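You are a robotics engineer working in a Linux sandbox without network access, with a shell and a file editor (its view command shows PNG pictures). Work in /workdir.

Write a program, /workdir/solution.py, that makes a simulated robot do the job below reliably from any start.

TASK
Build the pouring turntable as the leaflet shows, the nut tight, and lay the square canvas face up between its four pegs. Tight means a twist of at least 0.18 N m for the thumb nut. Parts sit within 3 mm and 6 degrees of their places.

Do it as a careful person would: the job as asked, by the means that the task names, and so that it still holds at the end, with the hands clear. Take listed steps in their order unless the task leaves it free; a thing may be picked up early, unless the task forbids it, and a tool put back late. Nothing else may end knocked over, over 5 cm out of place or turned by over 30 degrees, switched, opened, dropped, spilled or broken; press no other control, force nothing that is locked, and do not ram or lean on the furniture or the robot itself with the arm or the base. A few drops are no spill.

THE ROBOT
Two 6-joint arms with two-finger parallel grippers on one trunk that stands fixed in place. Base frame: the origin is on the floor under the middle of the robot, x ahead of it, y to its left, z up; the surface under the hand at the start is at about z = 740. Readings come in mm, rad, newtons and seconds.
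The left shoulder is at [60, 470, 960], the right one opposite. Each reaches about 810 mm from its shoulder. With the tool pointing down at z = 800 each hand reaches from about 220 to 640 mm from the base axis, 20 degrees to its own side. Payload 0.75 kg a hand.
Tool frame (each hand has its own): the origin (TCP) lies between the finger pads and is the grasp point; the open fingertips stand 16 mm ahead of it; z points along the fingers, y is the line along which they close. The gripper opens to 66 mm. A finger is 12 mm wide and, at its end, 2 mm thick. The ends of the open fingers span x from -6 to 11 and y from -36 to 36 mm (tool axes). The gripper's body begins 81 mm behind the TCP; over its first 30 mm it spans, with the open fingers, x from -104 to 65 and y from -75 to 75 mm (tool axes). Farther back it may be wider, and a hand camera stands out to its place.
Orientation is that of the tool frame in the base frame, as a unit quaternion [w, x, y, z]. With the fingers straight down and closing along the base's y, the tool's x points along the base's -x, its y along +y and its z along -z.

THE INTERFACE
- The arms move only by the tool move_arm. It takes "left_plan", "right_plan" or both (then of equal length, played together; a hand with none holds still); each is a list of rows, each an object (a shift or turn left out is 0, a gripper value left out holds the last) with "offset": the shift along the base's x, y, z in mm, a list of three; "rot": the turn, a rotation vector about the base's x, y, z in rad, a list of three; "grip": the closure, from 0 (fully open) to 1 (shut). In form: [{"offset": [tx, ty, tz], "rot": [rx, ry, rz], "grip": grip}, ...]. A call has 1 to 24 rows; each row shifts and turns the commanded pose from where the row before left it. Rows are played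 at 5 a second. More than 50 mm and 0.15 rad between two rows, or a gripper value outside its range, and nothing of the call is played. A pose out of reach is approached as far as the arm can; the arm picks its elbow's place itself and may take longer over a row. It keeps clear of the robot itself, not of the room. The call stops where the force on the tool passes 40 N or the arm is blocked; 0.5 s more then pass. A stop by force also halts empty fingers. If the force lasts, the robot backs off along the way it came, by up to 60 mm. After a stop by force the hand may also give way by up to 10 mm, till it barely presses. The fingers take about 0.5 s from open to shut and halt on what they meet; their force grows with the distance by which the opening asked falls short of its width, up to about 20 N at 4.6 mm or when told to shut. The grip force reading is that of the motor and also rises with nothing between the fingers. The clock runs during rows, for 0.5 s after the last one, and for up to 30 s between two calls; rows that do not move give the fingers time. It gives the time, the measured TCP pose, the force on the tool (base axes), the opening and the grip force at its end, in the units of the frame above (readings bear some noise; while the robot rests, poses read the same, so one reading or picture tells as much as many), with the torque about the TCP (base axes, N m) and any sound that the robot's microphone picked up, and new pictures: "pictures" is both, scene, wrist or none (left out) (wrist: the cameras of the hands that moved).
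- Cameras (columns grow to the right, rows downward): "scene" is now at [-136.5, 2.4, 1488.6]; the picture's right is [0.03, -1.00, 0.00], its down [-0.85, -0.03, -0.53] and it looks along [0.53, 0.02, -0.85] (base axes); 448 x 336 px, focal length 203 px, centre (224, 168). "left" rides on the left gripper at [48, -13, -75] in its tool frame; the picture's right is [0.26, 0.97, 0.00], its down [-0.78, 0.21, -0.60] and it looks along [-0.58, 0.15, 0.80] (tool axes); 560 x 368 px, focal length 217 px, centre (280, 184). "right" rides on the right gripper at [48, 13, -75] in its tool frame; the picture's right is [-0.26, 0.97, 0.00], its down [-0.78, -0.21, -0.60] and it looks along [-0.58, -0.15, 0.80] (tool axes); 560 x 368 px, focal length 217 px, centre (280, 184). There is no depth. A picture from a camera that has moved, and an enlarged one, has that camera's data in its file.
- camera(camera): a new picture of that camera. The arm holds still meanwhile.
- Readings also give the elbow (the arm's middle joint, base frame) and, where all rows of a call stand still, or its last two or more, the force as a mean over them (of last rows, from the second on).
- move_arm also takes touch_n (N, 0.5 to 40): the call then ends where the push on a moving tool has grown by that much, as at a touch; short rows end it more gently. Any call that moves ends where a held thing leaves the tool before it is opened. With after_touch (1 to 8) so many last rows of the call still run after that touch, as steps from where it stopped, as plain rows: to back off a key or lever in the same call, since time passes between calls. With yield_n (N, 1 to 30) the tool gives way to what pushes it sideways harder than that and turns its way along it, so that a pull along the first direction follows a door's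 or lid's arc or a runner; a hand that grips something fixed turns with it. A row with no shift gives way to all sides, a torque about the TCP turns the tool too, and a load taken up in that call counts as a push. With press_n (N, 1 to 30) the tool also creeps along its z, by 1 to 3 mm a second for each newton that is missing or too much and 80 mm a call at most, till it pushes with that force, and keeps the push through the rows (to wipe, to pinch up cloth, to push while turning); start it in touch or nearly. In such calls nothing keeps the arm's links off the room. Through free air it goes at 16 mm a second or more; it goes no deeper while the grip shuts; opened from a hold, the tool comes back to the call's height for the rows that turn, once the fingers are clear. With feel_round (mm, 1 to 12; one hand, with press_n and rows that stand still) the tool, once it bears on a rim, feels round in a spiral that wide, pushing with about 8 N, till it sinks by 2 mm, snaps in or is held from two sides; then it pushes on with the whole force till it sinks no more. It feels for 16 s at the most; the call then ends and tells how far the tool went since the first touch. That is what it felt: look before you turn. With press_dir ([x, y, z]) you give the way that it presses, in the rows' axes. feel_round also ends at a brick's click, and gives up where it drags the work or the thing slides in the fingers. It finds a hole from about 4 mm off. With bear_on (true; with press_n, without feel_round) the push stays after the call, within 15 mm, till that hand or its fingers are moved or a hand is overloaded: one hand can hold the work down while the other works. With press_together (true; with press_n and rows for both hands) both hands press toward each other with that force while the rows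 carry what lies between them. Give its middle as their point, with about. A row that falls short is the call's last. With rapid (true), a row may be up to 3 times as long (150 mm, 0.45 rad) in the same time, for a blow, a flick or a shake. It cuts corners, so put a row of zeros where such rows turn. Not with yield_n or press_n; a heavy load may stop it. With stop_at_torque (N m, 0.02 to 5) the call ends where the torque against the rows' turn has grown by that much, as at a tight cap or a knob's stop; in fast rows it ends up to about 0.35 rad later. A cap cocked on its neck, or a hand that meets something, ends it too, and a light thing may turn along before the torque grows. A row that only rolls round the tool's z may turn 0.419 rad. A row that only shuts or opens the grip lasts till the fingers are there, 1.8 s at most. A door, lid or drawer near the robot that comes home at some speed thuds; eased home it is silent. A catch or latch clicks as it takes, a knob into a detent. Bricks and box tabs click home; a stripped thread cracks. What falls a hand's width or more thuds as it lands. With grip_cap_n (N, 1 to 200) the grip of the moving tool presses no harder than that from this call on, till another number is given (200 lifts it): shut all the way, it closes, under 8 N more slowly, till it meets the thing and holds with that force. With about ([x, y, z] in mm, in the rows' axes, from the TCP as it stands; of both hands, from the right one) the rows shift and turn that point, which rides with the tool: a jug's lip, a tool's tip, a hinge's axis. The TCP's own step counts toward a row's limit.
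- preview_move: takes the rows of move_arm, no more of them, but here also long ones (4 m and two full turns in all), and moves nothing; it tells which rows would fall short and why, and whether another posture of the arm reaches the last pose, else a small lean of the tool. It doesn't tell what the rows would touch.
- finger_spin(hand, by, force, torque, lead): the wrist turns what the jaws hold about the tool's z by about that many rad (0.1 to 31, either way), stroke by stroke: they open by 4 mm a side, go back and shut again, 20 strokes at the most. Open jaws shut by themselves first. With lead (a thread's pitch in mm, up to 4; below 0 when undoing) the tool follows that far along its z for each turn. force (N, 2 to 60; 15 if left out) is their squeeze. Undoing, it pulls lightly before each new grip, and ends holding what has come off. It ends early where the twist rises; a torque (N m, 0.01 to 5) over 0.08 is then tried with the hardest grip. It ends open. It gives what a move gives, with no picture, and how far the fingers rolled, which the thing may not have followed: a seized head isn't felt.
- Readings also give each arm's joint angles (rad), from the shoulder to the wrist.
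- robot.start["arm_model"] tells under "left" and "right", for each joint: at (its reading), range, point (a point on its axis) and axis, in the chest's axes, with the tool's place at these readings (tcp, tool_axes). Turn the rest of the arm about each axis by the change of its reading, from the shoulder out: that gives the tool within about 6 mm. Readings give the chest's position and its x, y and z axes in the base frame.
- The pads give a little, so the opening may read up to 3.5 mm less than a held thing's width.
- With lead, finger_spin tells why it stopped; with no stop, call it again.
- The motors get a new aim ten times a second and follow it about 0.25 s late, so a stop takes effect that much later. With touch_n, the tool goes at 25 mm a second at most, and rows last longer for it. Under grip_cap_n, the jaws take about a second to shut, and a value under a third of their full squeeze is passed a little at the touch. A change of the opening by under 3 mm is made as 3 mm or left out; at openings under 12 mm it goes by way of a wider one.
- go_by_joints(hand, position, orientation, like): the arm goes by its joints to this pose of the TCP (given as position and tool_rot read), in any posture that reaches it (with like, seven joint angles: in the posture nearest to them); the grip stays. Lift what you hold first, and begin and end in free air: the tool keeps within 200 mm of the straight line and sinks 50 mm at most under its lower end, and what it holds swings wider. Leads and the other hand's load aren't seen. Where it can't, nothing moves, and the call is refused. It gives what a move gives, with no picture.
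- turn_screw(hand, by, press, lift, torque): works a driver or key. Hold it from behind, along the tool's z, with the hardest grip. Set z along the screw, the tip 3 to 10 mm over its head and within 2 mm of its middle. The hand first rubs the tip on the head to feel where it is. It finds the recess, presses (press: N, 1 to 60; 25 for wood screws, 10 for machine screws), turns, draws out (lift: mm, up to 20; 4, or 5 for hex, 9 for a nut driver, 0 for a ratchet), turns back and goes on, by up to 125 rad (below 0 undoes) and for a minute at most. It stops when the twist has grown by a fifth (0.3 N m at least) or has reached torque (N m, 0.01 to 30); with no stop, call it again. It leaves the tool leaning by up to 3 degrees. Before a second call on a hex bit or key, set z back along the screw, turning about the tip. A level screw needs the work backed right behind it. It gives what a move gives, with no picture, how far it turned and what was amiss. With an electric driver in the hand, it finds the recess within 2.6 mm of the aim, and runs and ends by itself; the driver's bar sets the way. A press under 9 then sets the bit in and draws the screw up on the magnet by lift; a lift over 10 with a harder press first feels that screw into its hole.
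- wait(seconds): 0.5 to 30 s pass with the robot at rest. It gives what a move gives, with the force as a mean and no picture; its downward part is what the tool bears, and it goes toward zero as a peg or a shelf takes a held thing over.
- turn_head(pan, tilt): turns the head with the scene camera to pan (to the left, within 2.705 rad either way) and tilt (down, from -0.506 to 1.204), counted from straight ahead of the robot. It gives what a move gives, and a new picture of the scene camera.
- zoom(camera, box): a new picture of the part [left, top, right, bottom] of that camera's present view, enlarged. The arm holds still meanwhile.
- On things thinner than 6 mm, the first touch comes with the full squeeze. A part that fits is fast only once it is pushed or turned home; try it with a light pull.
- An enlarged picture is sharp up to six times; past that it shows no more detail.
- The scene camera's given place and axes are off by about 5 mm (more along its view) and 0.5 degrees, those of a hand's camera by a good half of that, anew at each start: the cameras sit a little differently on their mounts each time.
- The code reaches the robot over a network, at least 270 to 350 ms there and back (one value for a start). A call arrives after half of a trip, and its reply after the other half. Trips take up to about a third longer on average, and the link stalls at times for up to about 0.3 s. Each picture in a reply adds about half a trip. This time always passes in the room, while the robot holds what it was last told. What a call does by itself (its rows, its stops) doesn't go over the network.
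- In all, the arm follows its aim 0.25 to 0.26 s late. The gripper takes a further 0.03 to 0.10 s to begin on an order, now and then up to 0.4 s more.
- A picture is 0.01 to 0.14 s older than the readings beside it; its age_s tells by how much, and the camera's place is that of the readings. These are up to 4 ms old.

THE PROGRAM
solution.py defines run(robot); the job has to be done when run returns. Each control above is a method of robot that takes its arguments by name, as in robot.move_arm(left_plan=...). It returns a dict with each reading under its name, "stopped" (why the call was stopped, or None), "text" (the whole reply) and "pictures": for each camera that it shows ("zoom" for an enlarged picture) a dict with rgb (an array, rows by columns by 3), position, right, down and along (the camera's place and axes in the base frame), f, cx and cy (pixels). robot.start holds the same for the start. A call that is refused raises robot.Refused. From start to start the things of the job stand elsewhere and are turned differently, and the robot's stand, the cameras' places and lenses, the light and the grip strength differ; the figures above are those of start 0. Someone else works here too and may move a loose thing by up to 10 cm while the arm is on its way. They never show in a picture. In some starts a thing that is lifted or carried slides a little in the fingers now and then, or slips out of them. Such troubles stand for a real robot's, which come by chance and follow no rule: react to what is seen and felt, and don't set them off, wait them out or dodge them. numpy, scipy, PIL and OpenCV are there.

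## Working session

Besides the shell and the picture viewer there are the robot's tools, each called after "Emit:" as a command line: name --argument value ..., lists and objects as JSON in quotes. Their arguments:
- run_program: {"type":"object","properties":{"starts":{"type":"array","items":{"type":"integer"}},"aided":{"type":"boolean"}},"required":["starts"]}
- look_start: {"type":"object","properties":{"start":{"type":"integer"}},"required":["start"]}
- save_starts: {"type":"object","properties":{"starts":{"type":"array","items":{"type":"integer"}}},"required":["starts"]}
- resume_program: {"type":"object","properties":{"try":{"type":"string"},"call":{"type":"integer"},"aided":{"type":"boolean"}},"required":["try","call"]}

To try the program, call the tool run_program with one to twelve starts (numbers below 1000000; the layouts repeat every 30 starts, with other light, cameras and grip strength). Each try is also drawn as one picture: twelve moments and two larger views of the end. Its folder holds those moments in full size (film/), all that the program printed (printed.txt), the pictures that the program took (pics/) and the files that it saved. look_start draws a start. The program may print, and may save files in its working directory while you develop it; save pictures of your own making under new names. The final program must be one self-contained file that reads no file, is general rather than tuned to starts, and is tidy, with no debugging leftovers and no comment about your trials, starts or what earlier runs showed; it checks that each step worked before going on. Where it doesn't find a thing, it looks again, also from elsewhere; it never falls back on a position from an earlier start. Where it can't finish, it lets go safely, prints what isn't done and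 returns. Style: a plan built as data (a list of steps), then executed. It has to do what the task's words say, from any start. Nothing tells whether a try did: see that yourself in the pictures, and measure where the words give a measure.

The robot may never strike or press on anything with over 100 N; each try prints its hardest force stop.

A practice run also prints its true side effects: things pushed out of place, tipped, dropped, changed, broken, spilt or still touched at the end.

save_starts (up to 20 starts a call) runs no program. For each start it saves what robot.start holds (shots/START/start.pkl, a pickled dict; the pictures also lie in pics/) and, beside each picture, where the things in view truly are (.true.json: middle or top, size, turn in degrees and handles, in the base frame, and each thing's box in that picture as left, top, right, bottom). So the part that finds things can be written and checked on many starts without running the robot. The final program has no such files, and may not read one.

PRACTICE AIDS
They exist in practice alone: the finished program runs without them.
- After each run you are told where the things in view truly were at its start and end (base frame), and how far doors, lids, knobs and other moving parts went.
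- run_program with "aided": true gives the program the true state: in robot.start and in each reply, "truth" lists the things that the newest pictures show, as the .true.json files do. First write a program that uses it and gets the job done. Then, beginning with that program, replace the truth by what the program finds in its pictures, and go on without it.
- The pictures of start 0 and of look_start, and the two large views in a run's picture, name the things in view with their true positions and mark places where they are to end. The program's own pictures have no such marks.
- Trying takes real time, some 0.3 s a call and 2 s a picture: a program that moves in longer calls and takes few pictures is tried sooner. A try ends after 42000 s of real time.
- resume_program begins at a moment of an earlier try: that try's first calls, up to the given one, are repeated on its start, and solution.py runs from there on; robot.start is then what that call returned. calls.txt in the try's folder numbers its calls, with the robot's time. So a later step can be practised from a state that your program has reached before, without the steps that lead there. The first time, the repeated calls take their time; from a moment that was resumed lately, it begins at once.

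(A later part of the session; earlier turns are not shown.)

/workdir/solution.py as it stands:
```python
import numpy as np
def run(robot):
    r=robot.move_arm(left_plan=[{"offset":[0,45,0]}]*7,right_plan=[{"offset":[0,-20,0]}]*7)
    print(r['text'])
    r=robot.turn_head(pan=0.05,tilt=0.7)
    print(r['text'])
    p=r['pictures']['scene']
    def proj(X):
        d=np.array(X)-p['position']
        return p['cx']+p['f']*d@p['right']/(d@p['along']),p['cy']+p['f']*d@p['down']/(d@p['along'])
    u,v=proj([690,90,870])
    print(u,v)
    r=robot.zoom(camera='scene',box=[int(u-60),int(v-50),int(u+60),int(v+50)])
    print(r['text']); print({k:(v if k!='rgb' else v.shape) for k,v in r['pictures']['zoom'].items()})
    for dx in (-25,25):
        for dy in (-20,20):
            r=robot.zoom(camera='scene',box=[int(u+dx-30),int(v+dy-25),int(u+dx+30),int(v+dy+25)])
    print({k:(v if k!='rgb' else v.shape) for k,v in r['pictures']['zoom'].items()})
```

View /workdir/pics/m1.png

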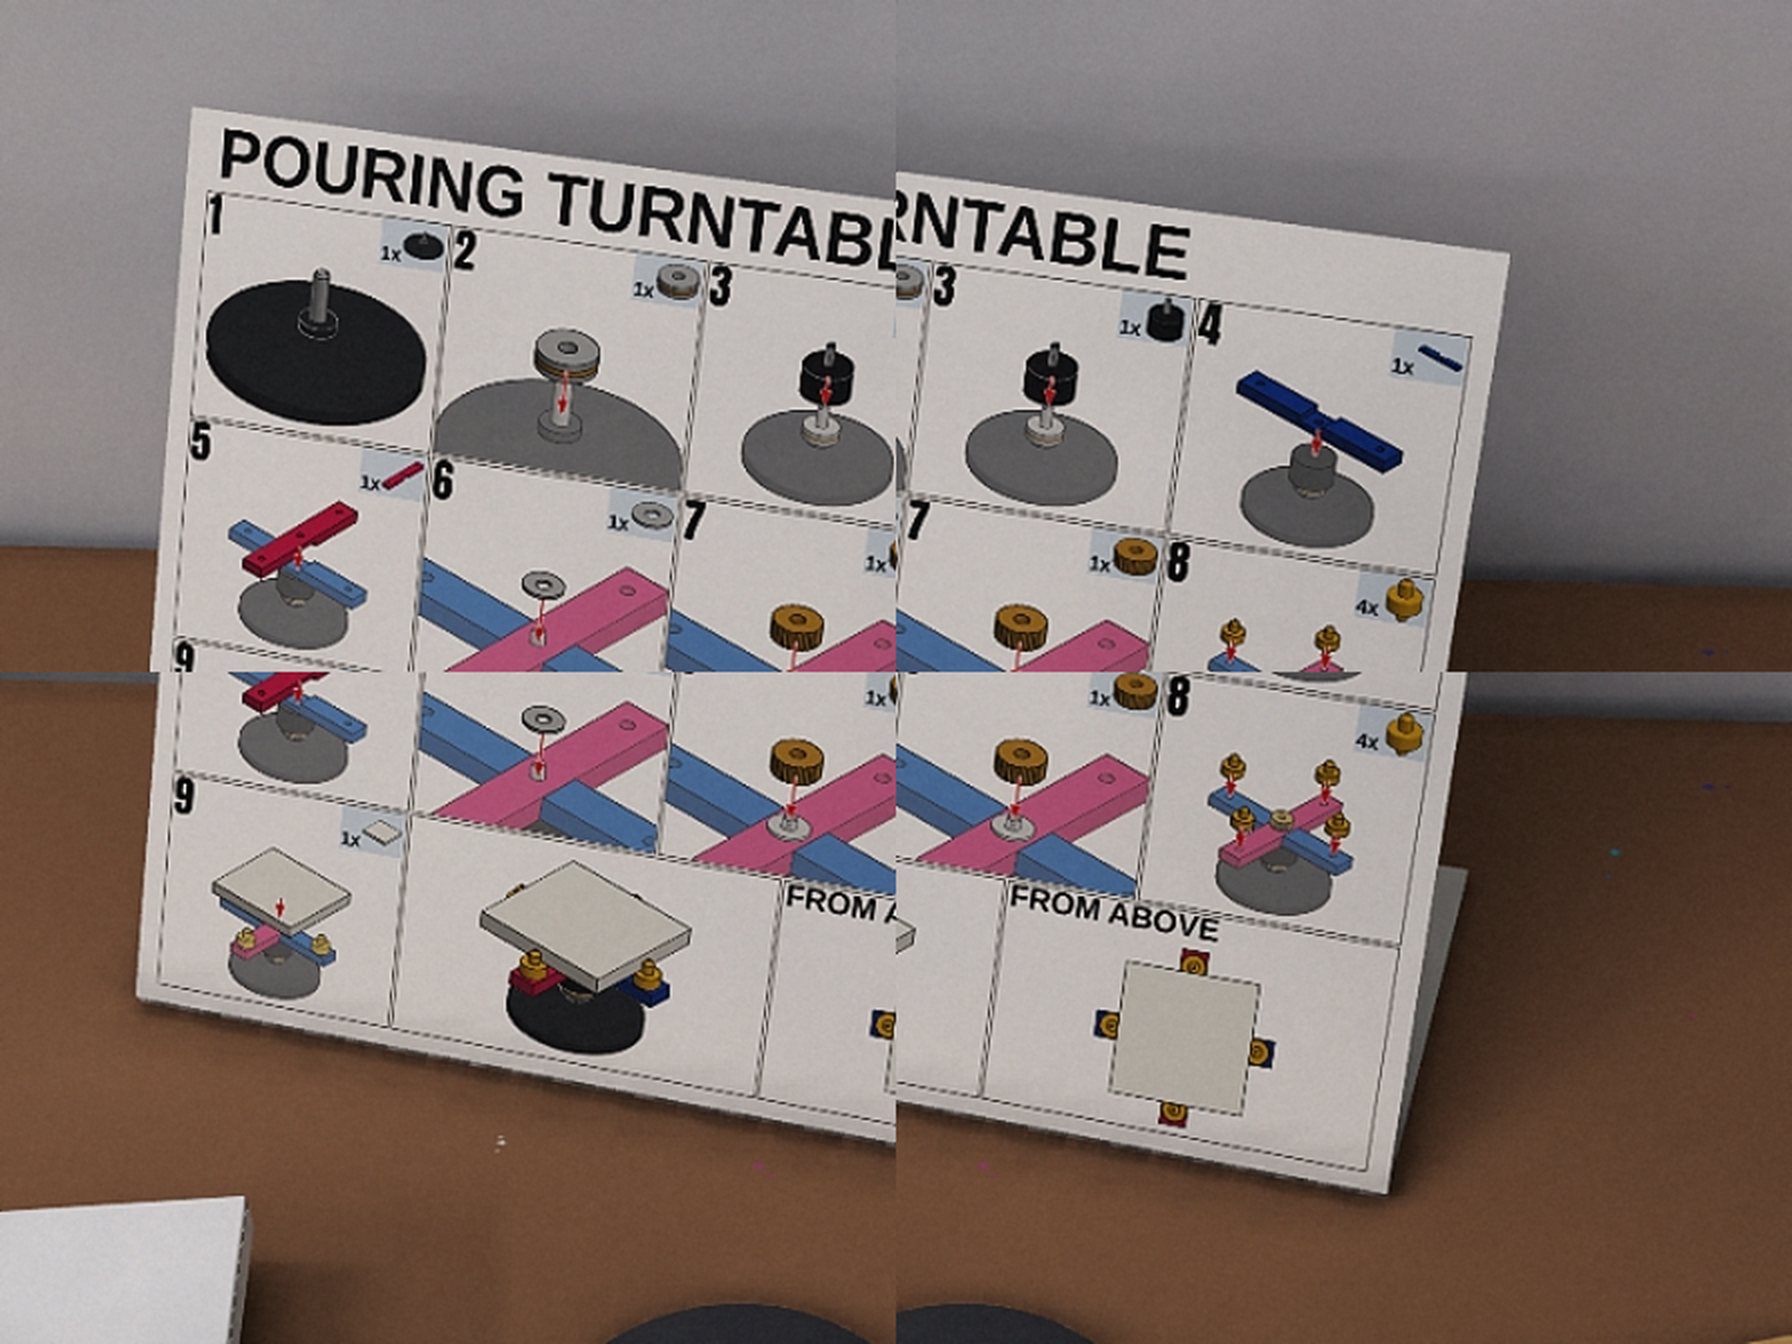

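```bash
mkdir -p /workdir/dev && cd /workdir && cat > dev/base.py <<'E'
import numpy as np, pickle, time
from scipy.spatial.transform import Rotation as Rot
DOWN=np.array([[-1,0,0],[0,1,0],[0,0,-1.]])
def Rz(a): return Rot.from_rotvec([0,0,a]).as_matrix()
def Ry(a): return Rot.from_rotvec([0,a,0]).as_matrix()
def Rx(a): return Rot.from_rotvec([a,0,0]).as_matrix()
def qmat(q): return Rot.from_quat([q[1],q[2],q[3],q[0]]).as_matrix()
class B:
    def __init__(s,robot):
        s.r=robot; s.last=robot.start; s.log=[('start',{},robot.start)]
    def call(s,name,**kw):
        r=getattr(s.r,name)(**kw)
        s.log.append((name,kw,r))
        if 'left_position' in r: s.last=r
        return r
    def pose(s,h): return np.array(s.last[h+'_position']),qmat(s.last[h+'_tool_rot'])
    def rows(s,d,w,n=None,step=45,rstep=0.14):
        n=n or max(1,int(np.ceil(max(np.linalg.norm(d)/step,np.linalg.norm(w)/rstep))))
        return [{'offset':list(map(float,d/n)),'rot':list(map(float,w/n))} for _ in range(n)]
    def goto(s,h,p,R,it=1,**kw):
        for i in range(it):
            p0,R0=s.pose(h)
            rows=s.rows(np.array(p,float)-p0,Rot.from_matrix(R@R0.T).as_rotvec())
            for k in range(0,len(rows),24):
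                r=s.call('move_arm',**{h+'_plan':rows[k:k+24]},**kw)
            p1,R1=s.pose(h)
            print('goto',h,np.round(p1-p,1),np.round(np.degrees(Rot.from_matrix(R1@R.T).as_rotvec()),1),r['stopped'],r[h+'_force'])
        return r
    def save(s): pickle.dump(s.log,open('log.pkl','wb'))
def proj(p,X):
    d=np.array(X)-p['position']
    return np.array([p['cx']+p['f']*d@p['right']/(d@p['along']),p['cy']+p['f']*d@p['down']/(d@p['along'])])
E
cat > dev/ex1.py <<'E'
def run(robot):
    b=B(robot)
    print(robot.start.keys()); print(robot.start['truth'])
    def shot(h,X,p,R,w):
        b.goto(h,p,R,it=2)
        r=b.call('camera',camera=h)
        pic=r['pictures'][h]
        u=proj(pic,X); d=np.linalg.norm(np.array(X)-pic['position']); k=w*pic['f']/d
        box=[u[0]-k*1.52,u[1]-k,u[0]+k*1.52,u[1]+k]
        r=b.call('zoom',camera=h,box=[float(x) for x in box]); print(r['text'],list(r.keys()))
    b.goto('left',[300,350,1000],DOWN)
    shot('right',[467,-165,750],[467,-165,810],DOWN,50)
    shot('right',[467,-165,750],[450,-165,810],Ry(-0.5)@DOWN,50)
    shot('right',[353,-187,760],[353,-187,830],DOWN,40)
    shot('right',[353,-187,760],[330,-187,810],Ry(-0.6)@DOWN,40)
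    shot('right',[273,-108,750],[273,-108,830],DOWN,70)
    shot('right',[220,-198,750],[260,-198,840],Rz(1.2)@DOWN,70)
    b.goto('right',[300,-350,950],DOWN)
    shot('left',[435,88,770],[435,88,860],DOWN,80)
    shot('left',[435,88,770],[380,88,820],Ry(-0.6)@DOWN,50)
    shot('left',[267,98,745],[267,98,820],DOWN,35)
    shot('left',[245,301,765],[260,301,850],DOWN,45)
    shot('left',[424,327,780],[400,327,880],DOWN,90)
    b.save()
E
cat dev/base.py dev/ex1.py > solution.py
```

```text
(no output)
```

Emit:
run_program --starts '[0]' --aided true

```text
start 0: the program crashed; ended at 25 s after 25 calls; force stops 0; side effects: none; picture: runs/004_start0/film.png
truly, at the start (base frame, mm): spindle foot middle [435.0, 88.0, 771.0], turned 36.0 degrees; thrust bearing middle [267.0, 98.0, 745.0], turned -167.0 degrees; turntable hub middle [245.0, 301.0, 765.0], turned -17.0 degrees; blue cross arm middle [273.0, -108.0, 747.0], turned 87.0 degrees; steel washer middle [459.0, -136.0, 757.0], turned -75.0 degrees; canvas peg middle [363.0, -133.0, 763.0], turned -101.0 degrees; canvas peg middle [353.0, -187.0, 763.0], turned -101.0 degrees; canvas peg middle [343.0, -241.0, 763.0], turned -101.0 degrees; canvas peg middle [333.0, -295.0, 763.0], turned -101.0 degrees; square blank canvas middle [424.0, 327.0, 788.0], turned -82.0 degrees; thumb nut middle [474.0, -189.0, 753.0], turned -75.0 degrees; peg block middle [348.0, -214.0, 748.0], turned -101.0 degrees; washer board middle [467.0, -165.0, 748.0], turned -75.0 degrees; canvas stand block middle [424.0, 327.0, 760.0], turned -82.0 degrees
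truly, at the end (base frame, mm): spindle foot middle [435.0, 88.0, 771.0], turned 36.0 degrees; thrust bearing middle [267.0, 98.0, 745.0], turned -167.0 degrees; turntable hub middle [245.0, 301.0, 765.0], turned -17.0 degrees; blue cross arm middle [273.0, -108.0, 747.0], turned 87.0 degrees; pink cross arm middle [199.0, -198.0, 747.0], turned -82.0 degrees; steel washer middle [459.0, -136.0, 757.0], turned -75.0 degrees; canvas peg middle [363.0, -133.0, 763.0], turned -101.0 degrees; canvas peg middle [353.0, -187.0, 763.0], turned -101.0 degrees; canvas peg middle [343.0, -241.0, 763.0], turned -101.0 degrees; canvas peg middle [333.0, -295.0, 763.0], turned -101.0 degrees; square blank canvas middle [424.0, 327.0, 788.0], turned -82.0 degrees; peg block middle [348.0, -214.0, 748.0], turned -101.0 degrees; washer board middle [467.0, -165.0, 748.0], turned -75.0 degrees; canvas stand block middle [424.0, 327.0, 760.0], turned -82.0 degrees
size': [60.0, 130.0, 40.0], 'yaw': -82.0, 'tilt': 0, 'foot_top_z': [740.0, 780.0]}]
goto left [0.  0.4 6.2] [-0.6  0.3  0. ] None [5.9, -3.2, 1.9]
goto right [-7.6 -3.1  0.1] [-0.5  0.3  0.1] None [-8.7, -4.9, 2.3]
goto right [ 2.2  0.9 -1.5] [ 0.2 -0.1  0. ] None [-10.4, -6.9, 1.2]
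2.42 times; it has an f, cx and cy of its own ['stopped', 'text', '2.42 times; it has an f, cx and cy of its own', 'truth', 'pictures']
goto right [ 2.3 -1.3 -7. ] [-0.2  0.4 -0.1] None [7.0, 6.5, -5.3]
goto right [ 1.1 -0.8  0.7] [-0.1 -0.2  0.1] None [7.3, 6.5, -5.0]
2.38 times; it has an f, cx and cy of its own ['stopped', 'text', '2.38 times; it has an f, cx and cy of its own', 'truth', 'pictures']
goto right [-0.7  4.9  2.5] [ 0.2 -0.6 -0.2] None [6.2, 6.4, -3.1]
goto right [-0.3 -1.   1.9] [-0.2  0.1  0.1] None [4.0, 4.2, -1.9]
3.31 times; it has an f, cx and cy of its own ['stopped', 'text', '3.31 times; it has an f, cx and cy of its own', 'truth', 'pictures']
goto right [3.7 0.6 8. ] [ 1.1 -0.3  0.2] None [1.1, 1.8, 3.4]
goto right [ 0.4 -1.5  0.7] [-0.4 -0.3  0.5] None [1.2, 0.3, 2.3]
2.88 times; it has an f, cx and cy of its own ['stopped', 'text', '2.88 times; it has an f, cx and cy of its own', 'truth', 'pictures']
goto right [-5.  -4.2 -4.2] [-1.1 -0.1 -0.2] None [-4.7, -6.7, 1.7]
goto right [-0.3 -0.3 -1.4] [ 0.1  0.6 -0.3] None [-5.3, -6.2, 0.6]
1.98 times; it has an f, cx and cy of its own ['stopped', 'text', '1.98 times; it has an f, cx and cy of its own', 'truth', 'pictures']
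goto right [ 3.   4.5 -0.7] [ 0.2  1.7 -0.2] None [5.0, 5.4, -3.0]
goto right [ 2.1 -0.6  0.5] [-0.1  0.2  0.5] None [4.7, 6.1, -2.8]
Traceback (most recent call last):
  File "solution.py", line 49, in run
    shot('right',[220,-198,750],[260,-198,840],Rz(1.2)@DOWN,70)
    ~~~~^^^^^^^^^^^^^^^^^^^^^^^^^^^^^^^^^^^^^^^^^^^^^^^^^^^^^^^
  File "solution.py", line 42, in shot
    r=b.call('zoom',camera=h,box=[float(x) for x in box]); print(r['text'],list(r.keys()))
  File "solution.py", line 12, in call
    r=getattr(s.r,name)(**kw)
Refused: -16.622930844840766 is not a number from 0 to 368
```

```bash
cd /workdir && cat > dev/mont.py <<'E'
import sys,glob
from PIL import Image, ImageDraw
def mont(files,out,cols=3,scale=1.0):
    ims=[Image.open(f).convert('RGB') for f in files]
    W=max(i.size[0] for i in ims);H=max(i.size[1] for i in ims)
    rows=(len(ims)+cols-1)//cols
    M=Image.new('RGB',(W*cols,H*rows))
    for i,im in enumerate(ims):
        ImageDraw.Draw(im).text((3,3),files[i].split('/')[-1][:-4],fill=(0,255,0))
        M.paste(im,((i%cols)*W,(i//cols)*H))
    if scale!=1: M=M.resize((int(M.size[0]*scale),int(M.size[1]*scale)),Image.LANCZOS)
    M.save(out)
if __name__=='__main__':
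    mont(sys.argv[4:],sys.argv[1],int(sys.argv[2]),float(sys.argv[3]))
E
ls runs/004_start0/pics; head -c 1500 runs/004_start0/printed.txt; python3 dev/mont.py pics/m.png 3 1 $(ls runs/004_start0/pics/*zoom.png) runs/004_start0/pics/004_right.png
```

```text
000_left.json
000_left.png
000_right.json
000_right.png
000_scene.json
000_scene.png
005_right.json
005_right.png
006_zoom.json
006_zoom.png
009_right.json
009_right.png
010_zoom.json
010_zoom.png
014_right.json
014_right.png
015_zoom.json
015_zoom.png
018_right.json
018_right.png
020_zoom.json
020_zoom.png
023_right.json
023_right.png
024_zoom.json
024_zoom.png
028_right.json
028_right.png
dict_keys(['stopped', 'text', 'clock', 'left_position', 'left_tool_rot', 'left_force', 'left_torque', 'left_finger_gap', 'left_grip_force', 'left_joint angles', 'left_elbow', 'right_position', 'right_tool_rot', 'right_force', 'right_torque', 'right_finger_gap', 'right_grip_force', 'right_joint angles', 'right_elbow', 'chest position', 'chest axes', 'head pan, tilt', 'truth', 'pictures', 'arm_model'])
[{'name': 'spindle foot', 'centre': [435.0, 88.0, 771.0], 'size': [140.0, 140.0, 62.0], 'yaw': 36.0, 'tilt': 0, 'foot_top_z': [740.0, 802.0]}, {'name': 'thrust bearing', 'centre': [267.0, 98.0, 745.0], 'size': [35.0, 35.0, 11.0], 'yaw': -167.0, 'tilt': 0, 'foot_top_z': [740.0, 751.0]}, {'name': 'turntable hub', 'centre': [245.0, 301.0, 765.0], 'size': [48.0, 48.0, 51.0], 'yaw': -17.0, 'tilt': 0, 'foot_top_z': [740.0, 791.0]}, {'name': 'blue cross arm', 'centre': [273.0, -108.0, 747.0], 'size': [200.0, 30.0, 14.0], 'yaw': 87.0, 'tilt': 0, 'foot_top_z': [740.0, 754.0]}, {'name': 'steel washer', 'centre': [459.0, -136.0, 757.0], 'size': [24.0, 24.0, 2.0], 'yaw': -75.0, 'tilt': 0, 'foot_top_z': [756.0, 758.0]}, {'name': 'canvas peg', 'centre':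 [363.0, -133.0, 763.0], 'size': [28.0, 28.0, 38.0], 'yaw': -101.0, 'tilt': 0, 'foot_top_z': [744.0, 782.0]}, {'name': 'canvas peg', 'centre': [353.0, -187.0, 763.0], 'size': [28.0, 28.0, 38.0], 'yaw': -101.0, 'tilt': 0, 'foot_top_z': [744.0, 782.0]}, {'name': 'canvas peg', 'centre': [343.0, -241.0, 763.0], 'size': [28.0, 28.0, 38.0], 'yaw': -10Traceback (most recent call last):
  File "/workdir/dev/mont.py", line 14, in <module>
    mont(sys.argv[4:],sys.argv[1],int(sys.argv[2]),float(sys.argv[3]))
    ~~~~^^^^^^^^^^^^^^^^^^^^^^^^^^^^^^^^^^^^^^^^^^^^^^^^^^^^^^^^^^^^^^
  File "/workdir/dev/mont.py", line 4, in mont
    ims=[Image.open(f).convert('RGB') for f in files]
         ~~~~~~~~~~^^^
    fp = builtins.open(filename, "rb")
FileNotFoundError: [Errno 2] No such file or directory: 'runs/004_start0/pics/004_right.png'
```

View /workdir/pics/m.png

```text
The path /workdir/pics/m.png does not exist. Please provide a valid path.
```

```bash
cd /workdir && python3 dev/mont.py pics/m.png 3 1 $(ls runs/004_start0/pics/*zoom.png) runs/004_start0/pics/005_right.png runs/004_start0/pics/028_right.png runs/004_start0/pics/023_right.png runs/004_start0/pics/018_right.png
```

```text
(no output)
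```

View /workdir/pics/m.png

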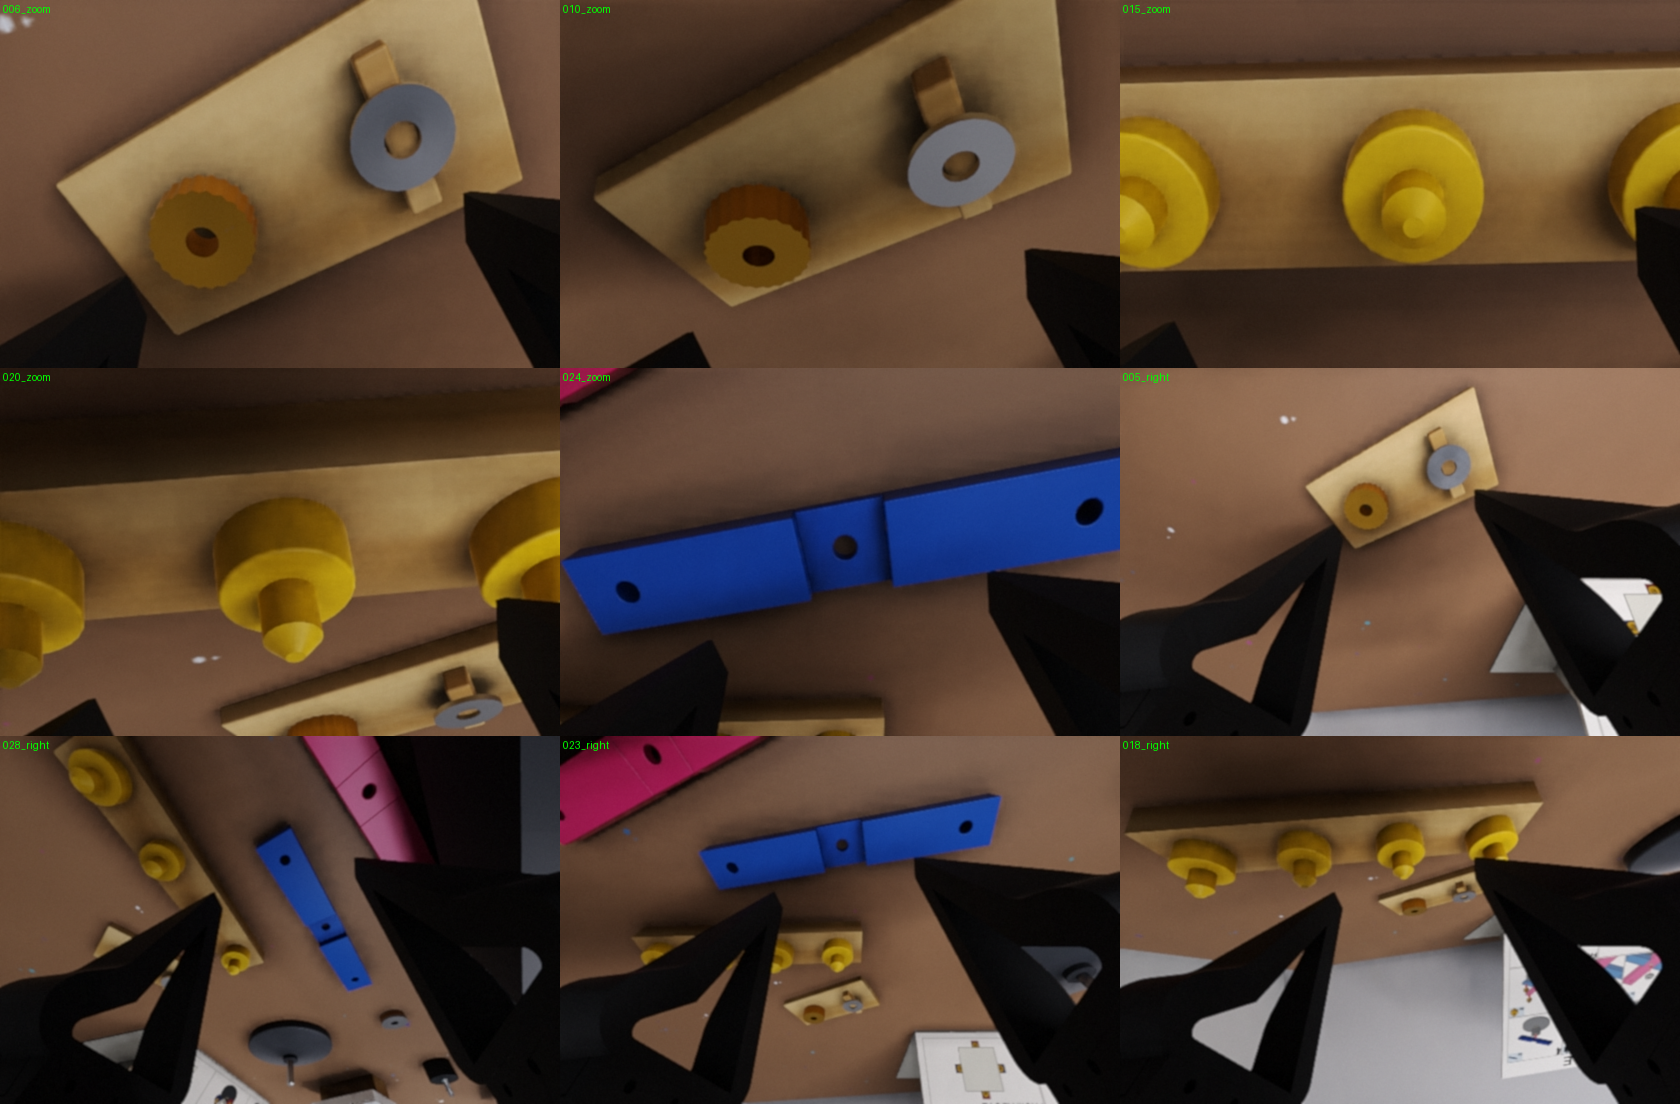

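```bash
cd /workdir && cat >> dev/base.py <<'E'
def zoomat(b,h,pic,X,w):
    u=proj(pic,X); d=(np.array(X)-pic['position'])@pic['along']; k=w*pic['f']/d
    H,W=pic['rgb'].shape[:2]
    k=min(k,H/2); kx=k*W/H
    u[0]=np.clip(u[0],kx,W-kx);u[1]=np.clip(u[1],k,H-k)
    box=[u[0]-kx,u[1]-k,u[0]+kx,u[1]+k]
    return b.call('zoom',camera=h,box=[float(max(0,round(x,3)-1e-3)) for x in box])
E
cat > dev/ex1.py <<'E'
def run(robot):
    b=B(robot)
    def shot(h,X,p,R,w):
        b.goto(h,p,R,it=2)
        r=b.call('camera',camera=h)
        zoomat(b,h,r['pictures'][h],X,w)
    b.goto('left',[300,350,1000],DOWN)
    b.goto('right',[260,-200,900],Rz(1.57)@DOWN)
    for h,yaw in (('right',1.57),('right',-1.57),('right',0)):
      for x in (160,180,200,220):
        p0,R0=b.pose(h)
        rows=[{'offset':[0,0,0],'rot':[0,0,yaw-1.57]},{'offset':list(map(float,np.array([x,-200,752])-p0))}]
        print(yaw,x,robot.preview_move(right_plan=rows)['text'])
    b.goto('right',[300,-350,950],DOWN)
    shot('left',[435,88,770],[435,88,860],DOWN,80)
    shot('left',[435,88,770],[380,88,830],Ry(-0.6)@DOWN,50)
    shot('left',[267,98,745],[267,98,820],DOWN,35)
    shot('left',[245,301,765],[260,301,850],DOWN,45)
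    shot('left',[424,327,780],[400,327,880],DOWN,90)
    b.goto('left',[330,300,900],DOWN)
    shot('left',[424,327,770],[310,327,820],Ry(-0.5)@DOWN,60)
    b.goto('left',[330,200,900],DOWN)
    shot('left',[245,301,765],[280,200,810],Rz(1.57)@Ry(-0.5)@DOWN,35)
    shot('left',[267,98,745],[290,170,790],Rz(-1.57)@Ry(-0.5)@DOWN,25)
    b.goto('left',[330,200,900],DOWN)
    b.save()
E
cat dev/base.py dev/ex1.py > solution.py
```

```text
(no output)
```

Emit:
run_program --starts '[0]' --aided true

```text
start 0: the program ran to its end; ended at 52 s after 50 calls; force stops 0; side effects: none; picture: runs/005_start0/film.png
truly, at the start (base frame, mm): spindle foot middle [435.0, 88.0, 771.0], turned 36.0 degrees; thrust bearing middle [267.0, 98.0, 745.0], turned -167.0 degrees; turntable hub middle [245.0, 301.0, 765.0], turned -17.0 degrees; blue cross arm middle [273.0, -108.0, 747.0], turned 87.0 degrees; steel washer middle [459.0, -136.0, 757.0], turned -75.0 degrees; canvas peg middle [363.0, -133.0, 763.0], turned -101.0 degrees; canvas peg middle [353.0, -187.0, 763.0], turned -101.0 degrees; canvas peg middle [343.0, -241.0, 763.0], turned -101.0 degrees; canvas peg middle [333.0, -295.0, 763.0], turned -101.0 degrees; square blank canvas middle [424.0, 327.0, 788.0], turned -82.0 degrees; thumb nut middle [474.0, -189.0, 753.0], turned -75.0 degrees; peg block middle [348.0, -214.0, 748.0], turned -101.0 degrees; washer board middle [467.0, -165.0, 748.0], turned -75.0 degrees; canvas stand block middle [424.0, 327.0, 760.0], turned -82.0 degrees
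truly, at the end (base frame, mm): spindle foot middle [435.0, 88.0, 771.0], turned 36.0 degrees; thrust bearing middle [267.0, 98.0, 745.0], turned -167.0 degrees; turntable hub middle [245.0, 301.0, 765.0], turned -17.0 degrees; blue cross arm middle [273.0, -108.0, 747.0], turned 87.0 degrees; steel washer middle [459.0, -136.0, 757.0], turned -75.0 degrees; canvas peg middle [363.0, -133.0, 763.0], turned -101.0 degrees; canvas peg middle [353.0, -187.0, 763.0], turned -101.0 degrees; canvas peg middle [343.0, -241.0, 763.0], turned -101.0 degrees; canvas peg middle [333.0, -295.0, 763.0], turned -101.0 degrees; square blank canvas middle [424.0, 327.0, 788.0], turned -82.0 degrees; thumb nut middle [474.0, -189.0, 753.0], turned -75.0 degrees; canvas stand block middle [424.0, 327.0, 760.0], turned -82.0 degrees; peg block middle [348.0, -214.0, 748.0], turned -101.0 degrees; washer board middle [467.0, -165.0, 748.0], turned -75.0 degrees; leaflet middle [706.0, 123.0, 873.0], turned -102.0 degrees
 2: the arm would meet the robot's body; short by 67.0 mm and 0.0 rad; no clear posture reaches the last pose from here)
-1.57 220 right hand would fall short: row 2 (row 2: the arm would meet the robot's body; short by 49.0 mm and 0.0 rad; no clear posture reaches the last pose from here; it does with the tool turned by [0.0, 0.524, -0.017] rad about the base axes)
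0 160 right hand would fall short: row 2 (row 2: the arm would meet the robot's body; short by 64.0 mm and 0.0 rad; no clear posture reaches the last pose from here)
0 180 right hand would fall short: row 2 (row 2: the arm would meet the robot's body; short by 44.0 mm and 0.0 rad; no clear posture reaches the last pose from here)
0 200 right hand would fall short: row 2 (row 2: the arm would meet the robot's body; short by 20.0 mm and 0.0 rad; no clear posture reaches the last pose from here; it does with the tool turned by [0.0, 0.262, 0.0] rad about the base axes)
0 220 right hand would fall short: row 2 (row 2: the arm would meet the robot's body; short by 10.0 mm and 0.0 rad; no clear posture reaches the last pose from here; it does with the tool turned by [0.0, 0.262, 0.0] rad about the base axes)
goto right [-0.1  3.8 -0.7] [-1.3  0.   1.3] None [5.7, 3.6, 0.2]
goto left [-2.8  4.9 -4.3] [0.1 0.  0.2] None [-8.9, 10.6, 0.4]
goto left [ 0.6  0.8 -0.5] [0.2 0.  0.2] None [-9.8, 10.6, -0.7]
goto left [-0.5 -3.1 -7.4] [ 0.9  0.3 -0.7] None [5.5, -8.8, -4.2]
goto left [ 0.3 -1.6  0.4] [ 0.2 -0.5 -0.4] None [4.4, -7.7, -3.3]
goto left [ 0.1 -0.7  3.6] [ 0.  -0.7  1.1] None [3.5, -8.6, -3.3]
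goto left [-0.6 -0.1  3.2] [-0.5  0.2  0.2] None [3.0, -7.0, -0.7]
goto left [ 1.1 -2.   5.8] [-0.5  0.2 -0.1] None [4.5, -5.0, 0.0]
goto left [-0.4  0.6  2.4] [-0.5 -0.3 -0.5] None [3.8, -3.4, 0.4]
goto left [-4.9  1.6 -4.3] [0.1 0.6 0.5] None [-7.1, 2.4, 0.1]
goto left [ 0.  -0.4 -0.2] [0.  0.3 0. ] None [-7.8, 2.9, -0.1]
goto left [ 6.6 -2.3 -1.6] [ 0.1 -0.2 -0.1] None [6.2, -5.0, -1.3]
goto left [1.2 1.4 7. ] [-0.7 -0.8  0.8] None [1.1, -1.3, 3.2]
goto left [-1.7  1.  -1.2] [ 0.4 -0.1 -0.5] None [-0.6, 1.7, 1.7]
goto left [-2.2  4.7 -5. ] [ 0.7  0.3 -0.2] None [-4.4, 5.3, -0.1]
goto left [ 1.6 -0.8  2.6] [ 1.4 -0.1 -0.8] None [-3.8, 8.3, 2.1]
goto left [ 0.2 -4.5 -0.3] [ 0.2 -0.2  0. ] None [2.4, -4.7, 0.2]
goto left [-3.7  5.2  1.9] [ 1.2  0.6 40. ] None [0.9, -4.3, -2.4]
goto left [-4.   5.1  1.9] [ 1.2  0.4 39.1] None [1.2, -4.8, -1.9]
goto left [-2.6  2.1 -0.3] [ 0.6  0.1 -0.5] None [-5.9, 5.9, 0.2]
```

```bash
cd /workdir && head -14 runs/005_start0/printed.txt | cut -c1-260; python3 dev/mont.py pics/m.png 3 1 $(ls runs/005_start0/pics/*zoom.png) $(ls runs/005_start0/pics/*left.png | tail -1)
```

```text
goto left [0.3 0.  6.7] [-0.5  0.3  0. ] None [6.0, -3.4, 2.0]
goto right [ 1.9 -0.7  2.7] [ 0.   1.5 -0.6] None [3.7, 4.4, 0.8]
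1.57 160 right hand would fall short: row 2 (row 2: the arm would meet the robot's body; short by 102.0 mm and 0.0 rad; no clear posture reaches the last pose from here)
1.57 180 right hand would fall short: row 2 (row 2: the arm would meet the robot's body; short by 86.0 mm and 0.0 rad; no clear posture reaches the last pose from here)
1.57 200 right hand would fall short: row 2 (row 2: the arm would meet the robot's body; short by 69.0 mm and 0.0 rad; no clear posture reaches the last pose from here)
1.57 220 right hand would fall short: row 2 (row 2: the arm would meet the robot's body; short by 49.0 mm and 0.0 rad; no clear posture reaches the last pose from here; it does with the tool turned by [-0.367, 0.367, 0.017] rad about the base axes)
-1.57 160 right hand would fall short: row 2 (row 2: the arm would meet the robot's body; short by 101.0 mm and 0.0 rad; no clear posture reaches the last pose from here)
-1.57 180 right hand would fall short: row 2 (row 2: the arm would meet the robot's body; short by 84.0 mm and 0.0 rad; no clear posture reaches the last pose from here)
-1.57 200 right hand would fall short: row 2 (row 2: the arm would meet the robot's body; short by 67.0 mm and 0.0 rad; no clear posture reaches the last pose from here)
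-1.57 220 right hand would fall short: row 2 (row 2: the arm would meet the robot's body; short by 49.0 mm and 0.0 rad; no clear posture reaches the last pose from here; it does with the tool turned by [0.0, 0.524, -0.017] rad about the base axes)
0 160 right hand would fall short: row 2 (row 2: the arm would meet the robot's body; short by 64.0 mm and 0.0 rad; no clear posture reaches the last pose from here)
0 180 right hand would fall short: row 2 (row 2: the arm would meet the robot's body; short by 44.0 mm and 0.0 rad; no clear posture reaches the last pose from here)
0 200 right hand would fall short: row 2 (row 2: the arm would meet the robot's body; short by 20.0 mm and 0.0 rad; no clear posture reaches the last pose from here; it does with the tool turned by [0.0, 0.262, 0.0] rad about the base axes)
0 220 right hand would fall short: row 2 (row 2: the arm would meet the robot's body; short by 10.0 mm and 0.0 rad; no clear posture reaches the last pose from here; it does with the tool turned by [0.0, 0.262, 0.0] rad about the base axes)
```

View /workdir/pics/m.png

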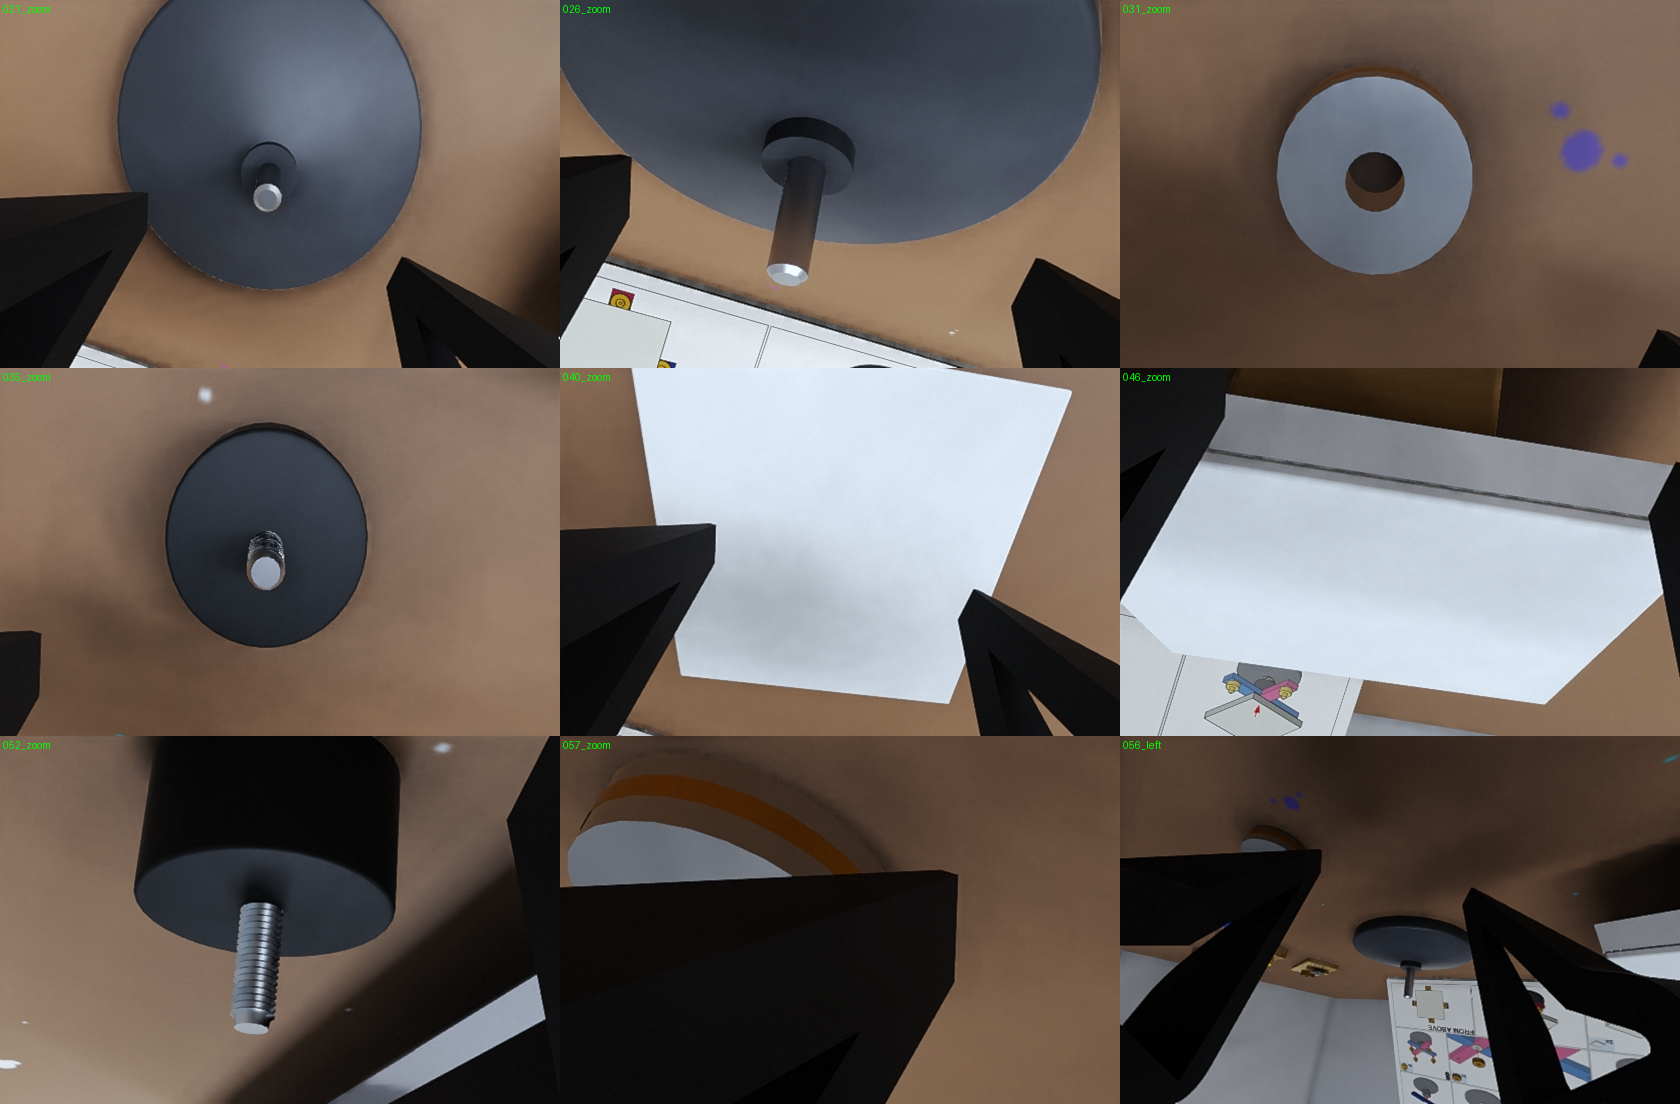

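```bash
cd /workdir && cat > dev/ex2.py <<'E'
def run(robot):
    b=B(robot)
    b.goto('left',[300,350,1000],DOWN)
    h='right'
    b.goto(h,[420,-100,880],DOWN)
    def mv(d,w=(0,0,0),n=1,**kw):
        r=b.call('move_arm',right_plan=[{'offset':list(d),'rot':list(w)}]*n,**kw)
        print(d,w,n,r['clock'],r['right_position'],r['right_joint angles'],r['right_force'])
    def wait(t):
        r=b.call('wait',seconds=t); print('wait',t,r['clock'],r['right_position'],r['right_joint angles'],r['right_force'])
    for t in (0.5,0.5,1,3,10): wait(t)
    for ax in range(3):
        e=np.eye(3)[ax]
        for k in range(8): mv((2*e).tolist())
        wait(2)
        for k in range(14): mv((-2*e).tolist())
        wait(2)
        mv((12*e).tolist())
    for ax in range(3):
        e=np.eye(3)[ax]
        for k in range(5): mv((0,0,0),(0.01*e).tolist())
        for k in range(10): mv((0,0,0),(-0.01*e).tolist())
        mv((0,0,0),(0.05*e).tolist())
    b.save()
E
cat dev/base.py dev/ex2.py > solution.py
```

```text
(no output)
```

Emit:
run_program --starts '[0]'

```text
start 0: the program ran to its end; ended at 158 s after 130 calls; force stops 0; side effects: none; picture: runs/006_start0/film.png
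truly, at the start (base frame, mm): spindle foot middle [435.0, 88.0, 771.0], turned 36.0 degrees; thrust bearing middle [267.0, 98.0, 745.0], turned -167.0 degrees; turntable hub middle [245.0, 301.0, 765.0], turned -17.0 degrees; blue cross arm middle [273.0, -108.0, 747.0], turned 87.0 degrees; steel washer middle [459.0, -136.0, 757.0], turned -75.0 degrees; canvas peg middle [363.0, -133.0, 763.0], turned -101.0 degrees; canvas peg middle [353.0, -187.0, 763.0], turned -101.0 degrees; canvas peg middle [343.0, -241.0, 763.0], turned -101.0 degrees; canvas peg middle [333.0, -295.0, 763.0], turned -101.0 degrees; square blank canvas middle [424.0, 327.0, 788.0], turned -82.0 degrees; thumb nut middle [474.0, -189.0, 753.0], turned -75.0 degrees; peg block middle [348.0, -214.0, 748.0], turned -101.0 degrees; washer board middle [467.0, -165.0, 748.0], turned -75.0 degrees; canvas stand block middle [424.0, 327.0, 760.0], turned -82.0 degrees
truly, at the end (base frame, mm): spindle foot middle [435.0, 88.0, 771.0], turned 36.0 degrees; thrust bearing middle [267.0, 98.0, 745.0], turned -167.0 degrees; turntable hub middle [245.0, 301.0, 765.0], turned -17.0 degrees; blue cross arm middle [273.0, -108.0, 747.0], turned 87.0 degrees; steel washer middle [459.0, -136.0, 757.0], turned -75.0 degrees; canvas peg middle [363.0, -133.0, 763.0], turned -101.0 degrees; canvas peg middle [353.0, -187.0, 763.0], turned -101.0 degrees; canvas peg middle [343.0, -241.0, 763.0], turned -101.0 degrees; canvas peg middle [333.0, -295.0, 763.0], turned -101.0 degrees; square blank canvas middle [424.0, 327.0, 788.0], turned -82.0 degrees; thumb nut middle [474.0, -189.0, 753.0], turned -75.0 degrees; washer board middle [467.0, -165.0, 748.0], turned -75.0 degrees; peg block middle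 [348.0, -214.0, 748.0], turned -101.0 degrees; canvas stand block middle [424.0, 327.0, 760.0], turned -82.0 degrees; leaflet middle [706.0, 123.0, 873.0], turned -102.0 degrees
38.6 [420.2, -103.4, 869.1] [0.803, 0.648, 0.0, 1.244, -0.021, 1.246, 0.806] [11.3, 9.8, -2.0]
(0, 0, 0) [-0.0, -0.01, -0.0] 1 139.6 [420.6, -104.2, 869.7] [0.803, 0.642, 0.0, 1.251, -0.028, 1.239, 0.812] [10.2, 9.9, -1.6]
(0, 0, 0) [-0.0, -0.01, -0.0] 1 140.6 [420.2, -103.5, 869.2] [0.808, 0.641, 0.0, 1.258, -0.04, 1.23, 0.819] [11.0, 10.1, -1.5]
(0, 0, 0) [0.0, 0.05, 0.0] 1 141.6 [415.4, -102.0, 876.5] [0.806, 0.639, 0.0, 1.232, -0.009, 1.278, 0.806] [-8.2, -7.0, -0.8]
(0, 0, 0) [0.0, 0.0, 0.01] 1 142.6 [415.8, -101.7, 877.9] [0.805, 0.641, 0.0, 1.227, -0.005, 1.283, 0.796] [-10.3, -8.6, -0.3]
(0, 0, 0) [0.0, 0.0, 0.01] 1 143.7 [416.1, -102.0, 878.0] [0.805, 0.641, 0.0, 1.225, -0.005, 1.286, 0.787] [-8.1, -8.3, 0.1]
(0, 0, 0) [0.0, 0.0, 0.01] 1 144.7 [416.2, -102.0, 878.1] [0.805, 0.641, 0.0, 1.225, -0.005, 1.286, 0.78] [-8.0, -6.9, -0.2]
(0, 0, 0) [0.0, 0.0, 0.01] 1 145.7 [416.3, -102.0, 878.1] [0.805, 0.641, 0.0, 1.225, -0.005, 1.286, 0.766] [-7.8, -8.4, -0.2]
(0, 0, 0) [0.0, 0.0, 0.01] 1 146.7 [416.4, -100.3, 878.1] [0.803, 0.641, 0.0, 1.223, 0.002, 1.281, 0.756] [-1.3, -1.3, 1.1]
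(0, 0, 0) [-0.0, -0.0, -0.01] 1 147.7 [416.5, -100.3, 878.1] [0.803, 0.641, 0.0, 1.223, 0.002, 1.281, 0.754] [-4.7, -3.8, -0.9]
(0, 0, 0) [-0.0, -0.0, -0.01] 1 148.7 [417.3, -99.8, 878.0] [0.803, 0.641, 0.0, 1.223, 0.002, 1.276, 0.763] [1.9, 2.3, 1.7]
(0, 0, 0) [-0.0, -0.0, -0.01] 1 149.7 [417.9, -100.3, 878.0] [0.803, 0.641, 0.0, 1.223, -0.003, 1.276, 0.775] [-0.4, -0.2, 2.0]
(0, 0, 0) [-0.0, -0.0, -0.01] 1 150.7 [418.2, -100.0, 877.6] [0.803, 0.641, 0.0, 1.225, -0.003, 1.272, 0.784] [4.3, 5.0, 2.3]
(0, 0, 0) [-0.0, -0.0, -0.01] 1 151.7 [418.0, -101.6, 877.7] [0.803, 0.641, 0.0, 1.225, -0.007, 1.278, 0.796] [-3.5, -4.7, 0.8]
(0, 0, 0) [-0.0, -0.0, -0.01] 1 152.7 [418.1, -101.6, 877.7] [0.803, 0.642, 0.0, 1.225, -0.007, 1.278, 0.805] [-1.7, -1.2, 1.1]
(0, 0, 0) [-0.0, -0.0, -0.01] 1 153.7 [418.1, -101.7, 877.7] [0.803, 0.642, 0.0, 1.225, -0.007, 1.278, 0.815] [-0.2, -2.0, 0.8]
(0, 0, 0) [-0.0, -0.0, -0.01] 1 154.7 [418.2, -101.7, 877.7] [0.803, 0.642, 0.0, 1.225, -0.007, 1.278, 0.824] [-4.7, -4.1, -0.1]
(0, 0, 0) [-0.0, -0.0, -0.01] 1 155.7 [418.2, -101.6, 877.7] [0.803, 0.642, 0.0, 1.225, -0.007, 1.278, 0.836] [-4.5, -4.9, 0.2]
(0, 0, 0) [-0.0, -0.0, -0.01] 1 156.7 [418.3, -101.6, 877.7] [0.803, 0.642, 0.0, 1.223, -0.007, 1.278, 0.845] [-1.1, -0.9, 0.5]
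(0, 0, 0) [0.0, 0.0, 0.05] 1 157.7 [418.8, -101.3, 877.4] [0.803, 0.642, 0.0, 1.223, -0.007, 1.274, 0.81] [3.3, 3.0, 1.3]
```

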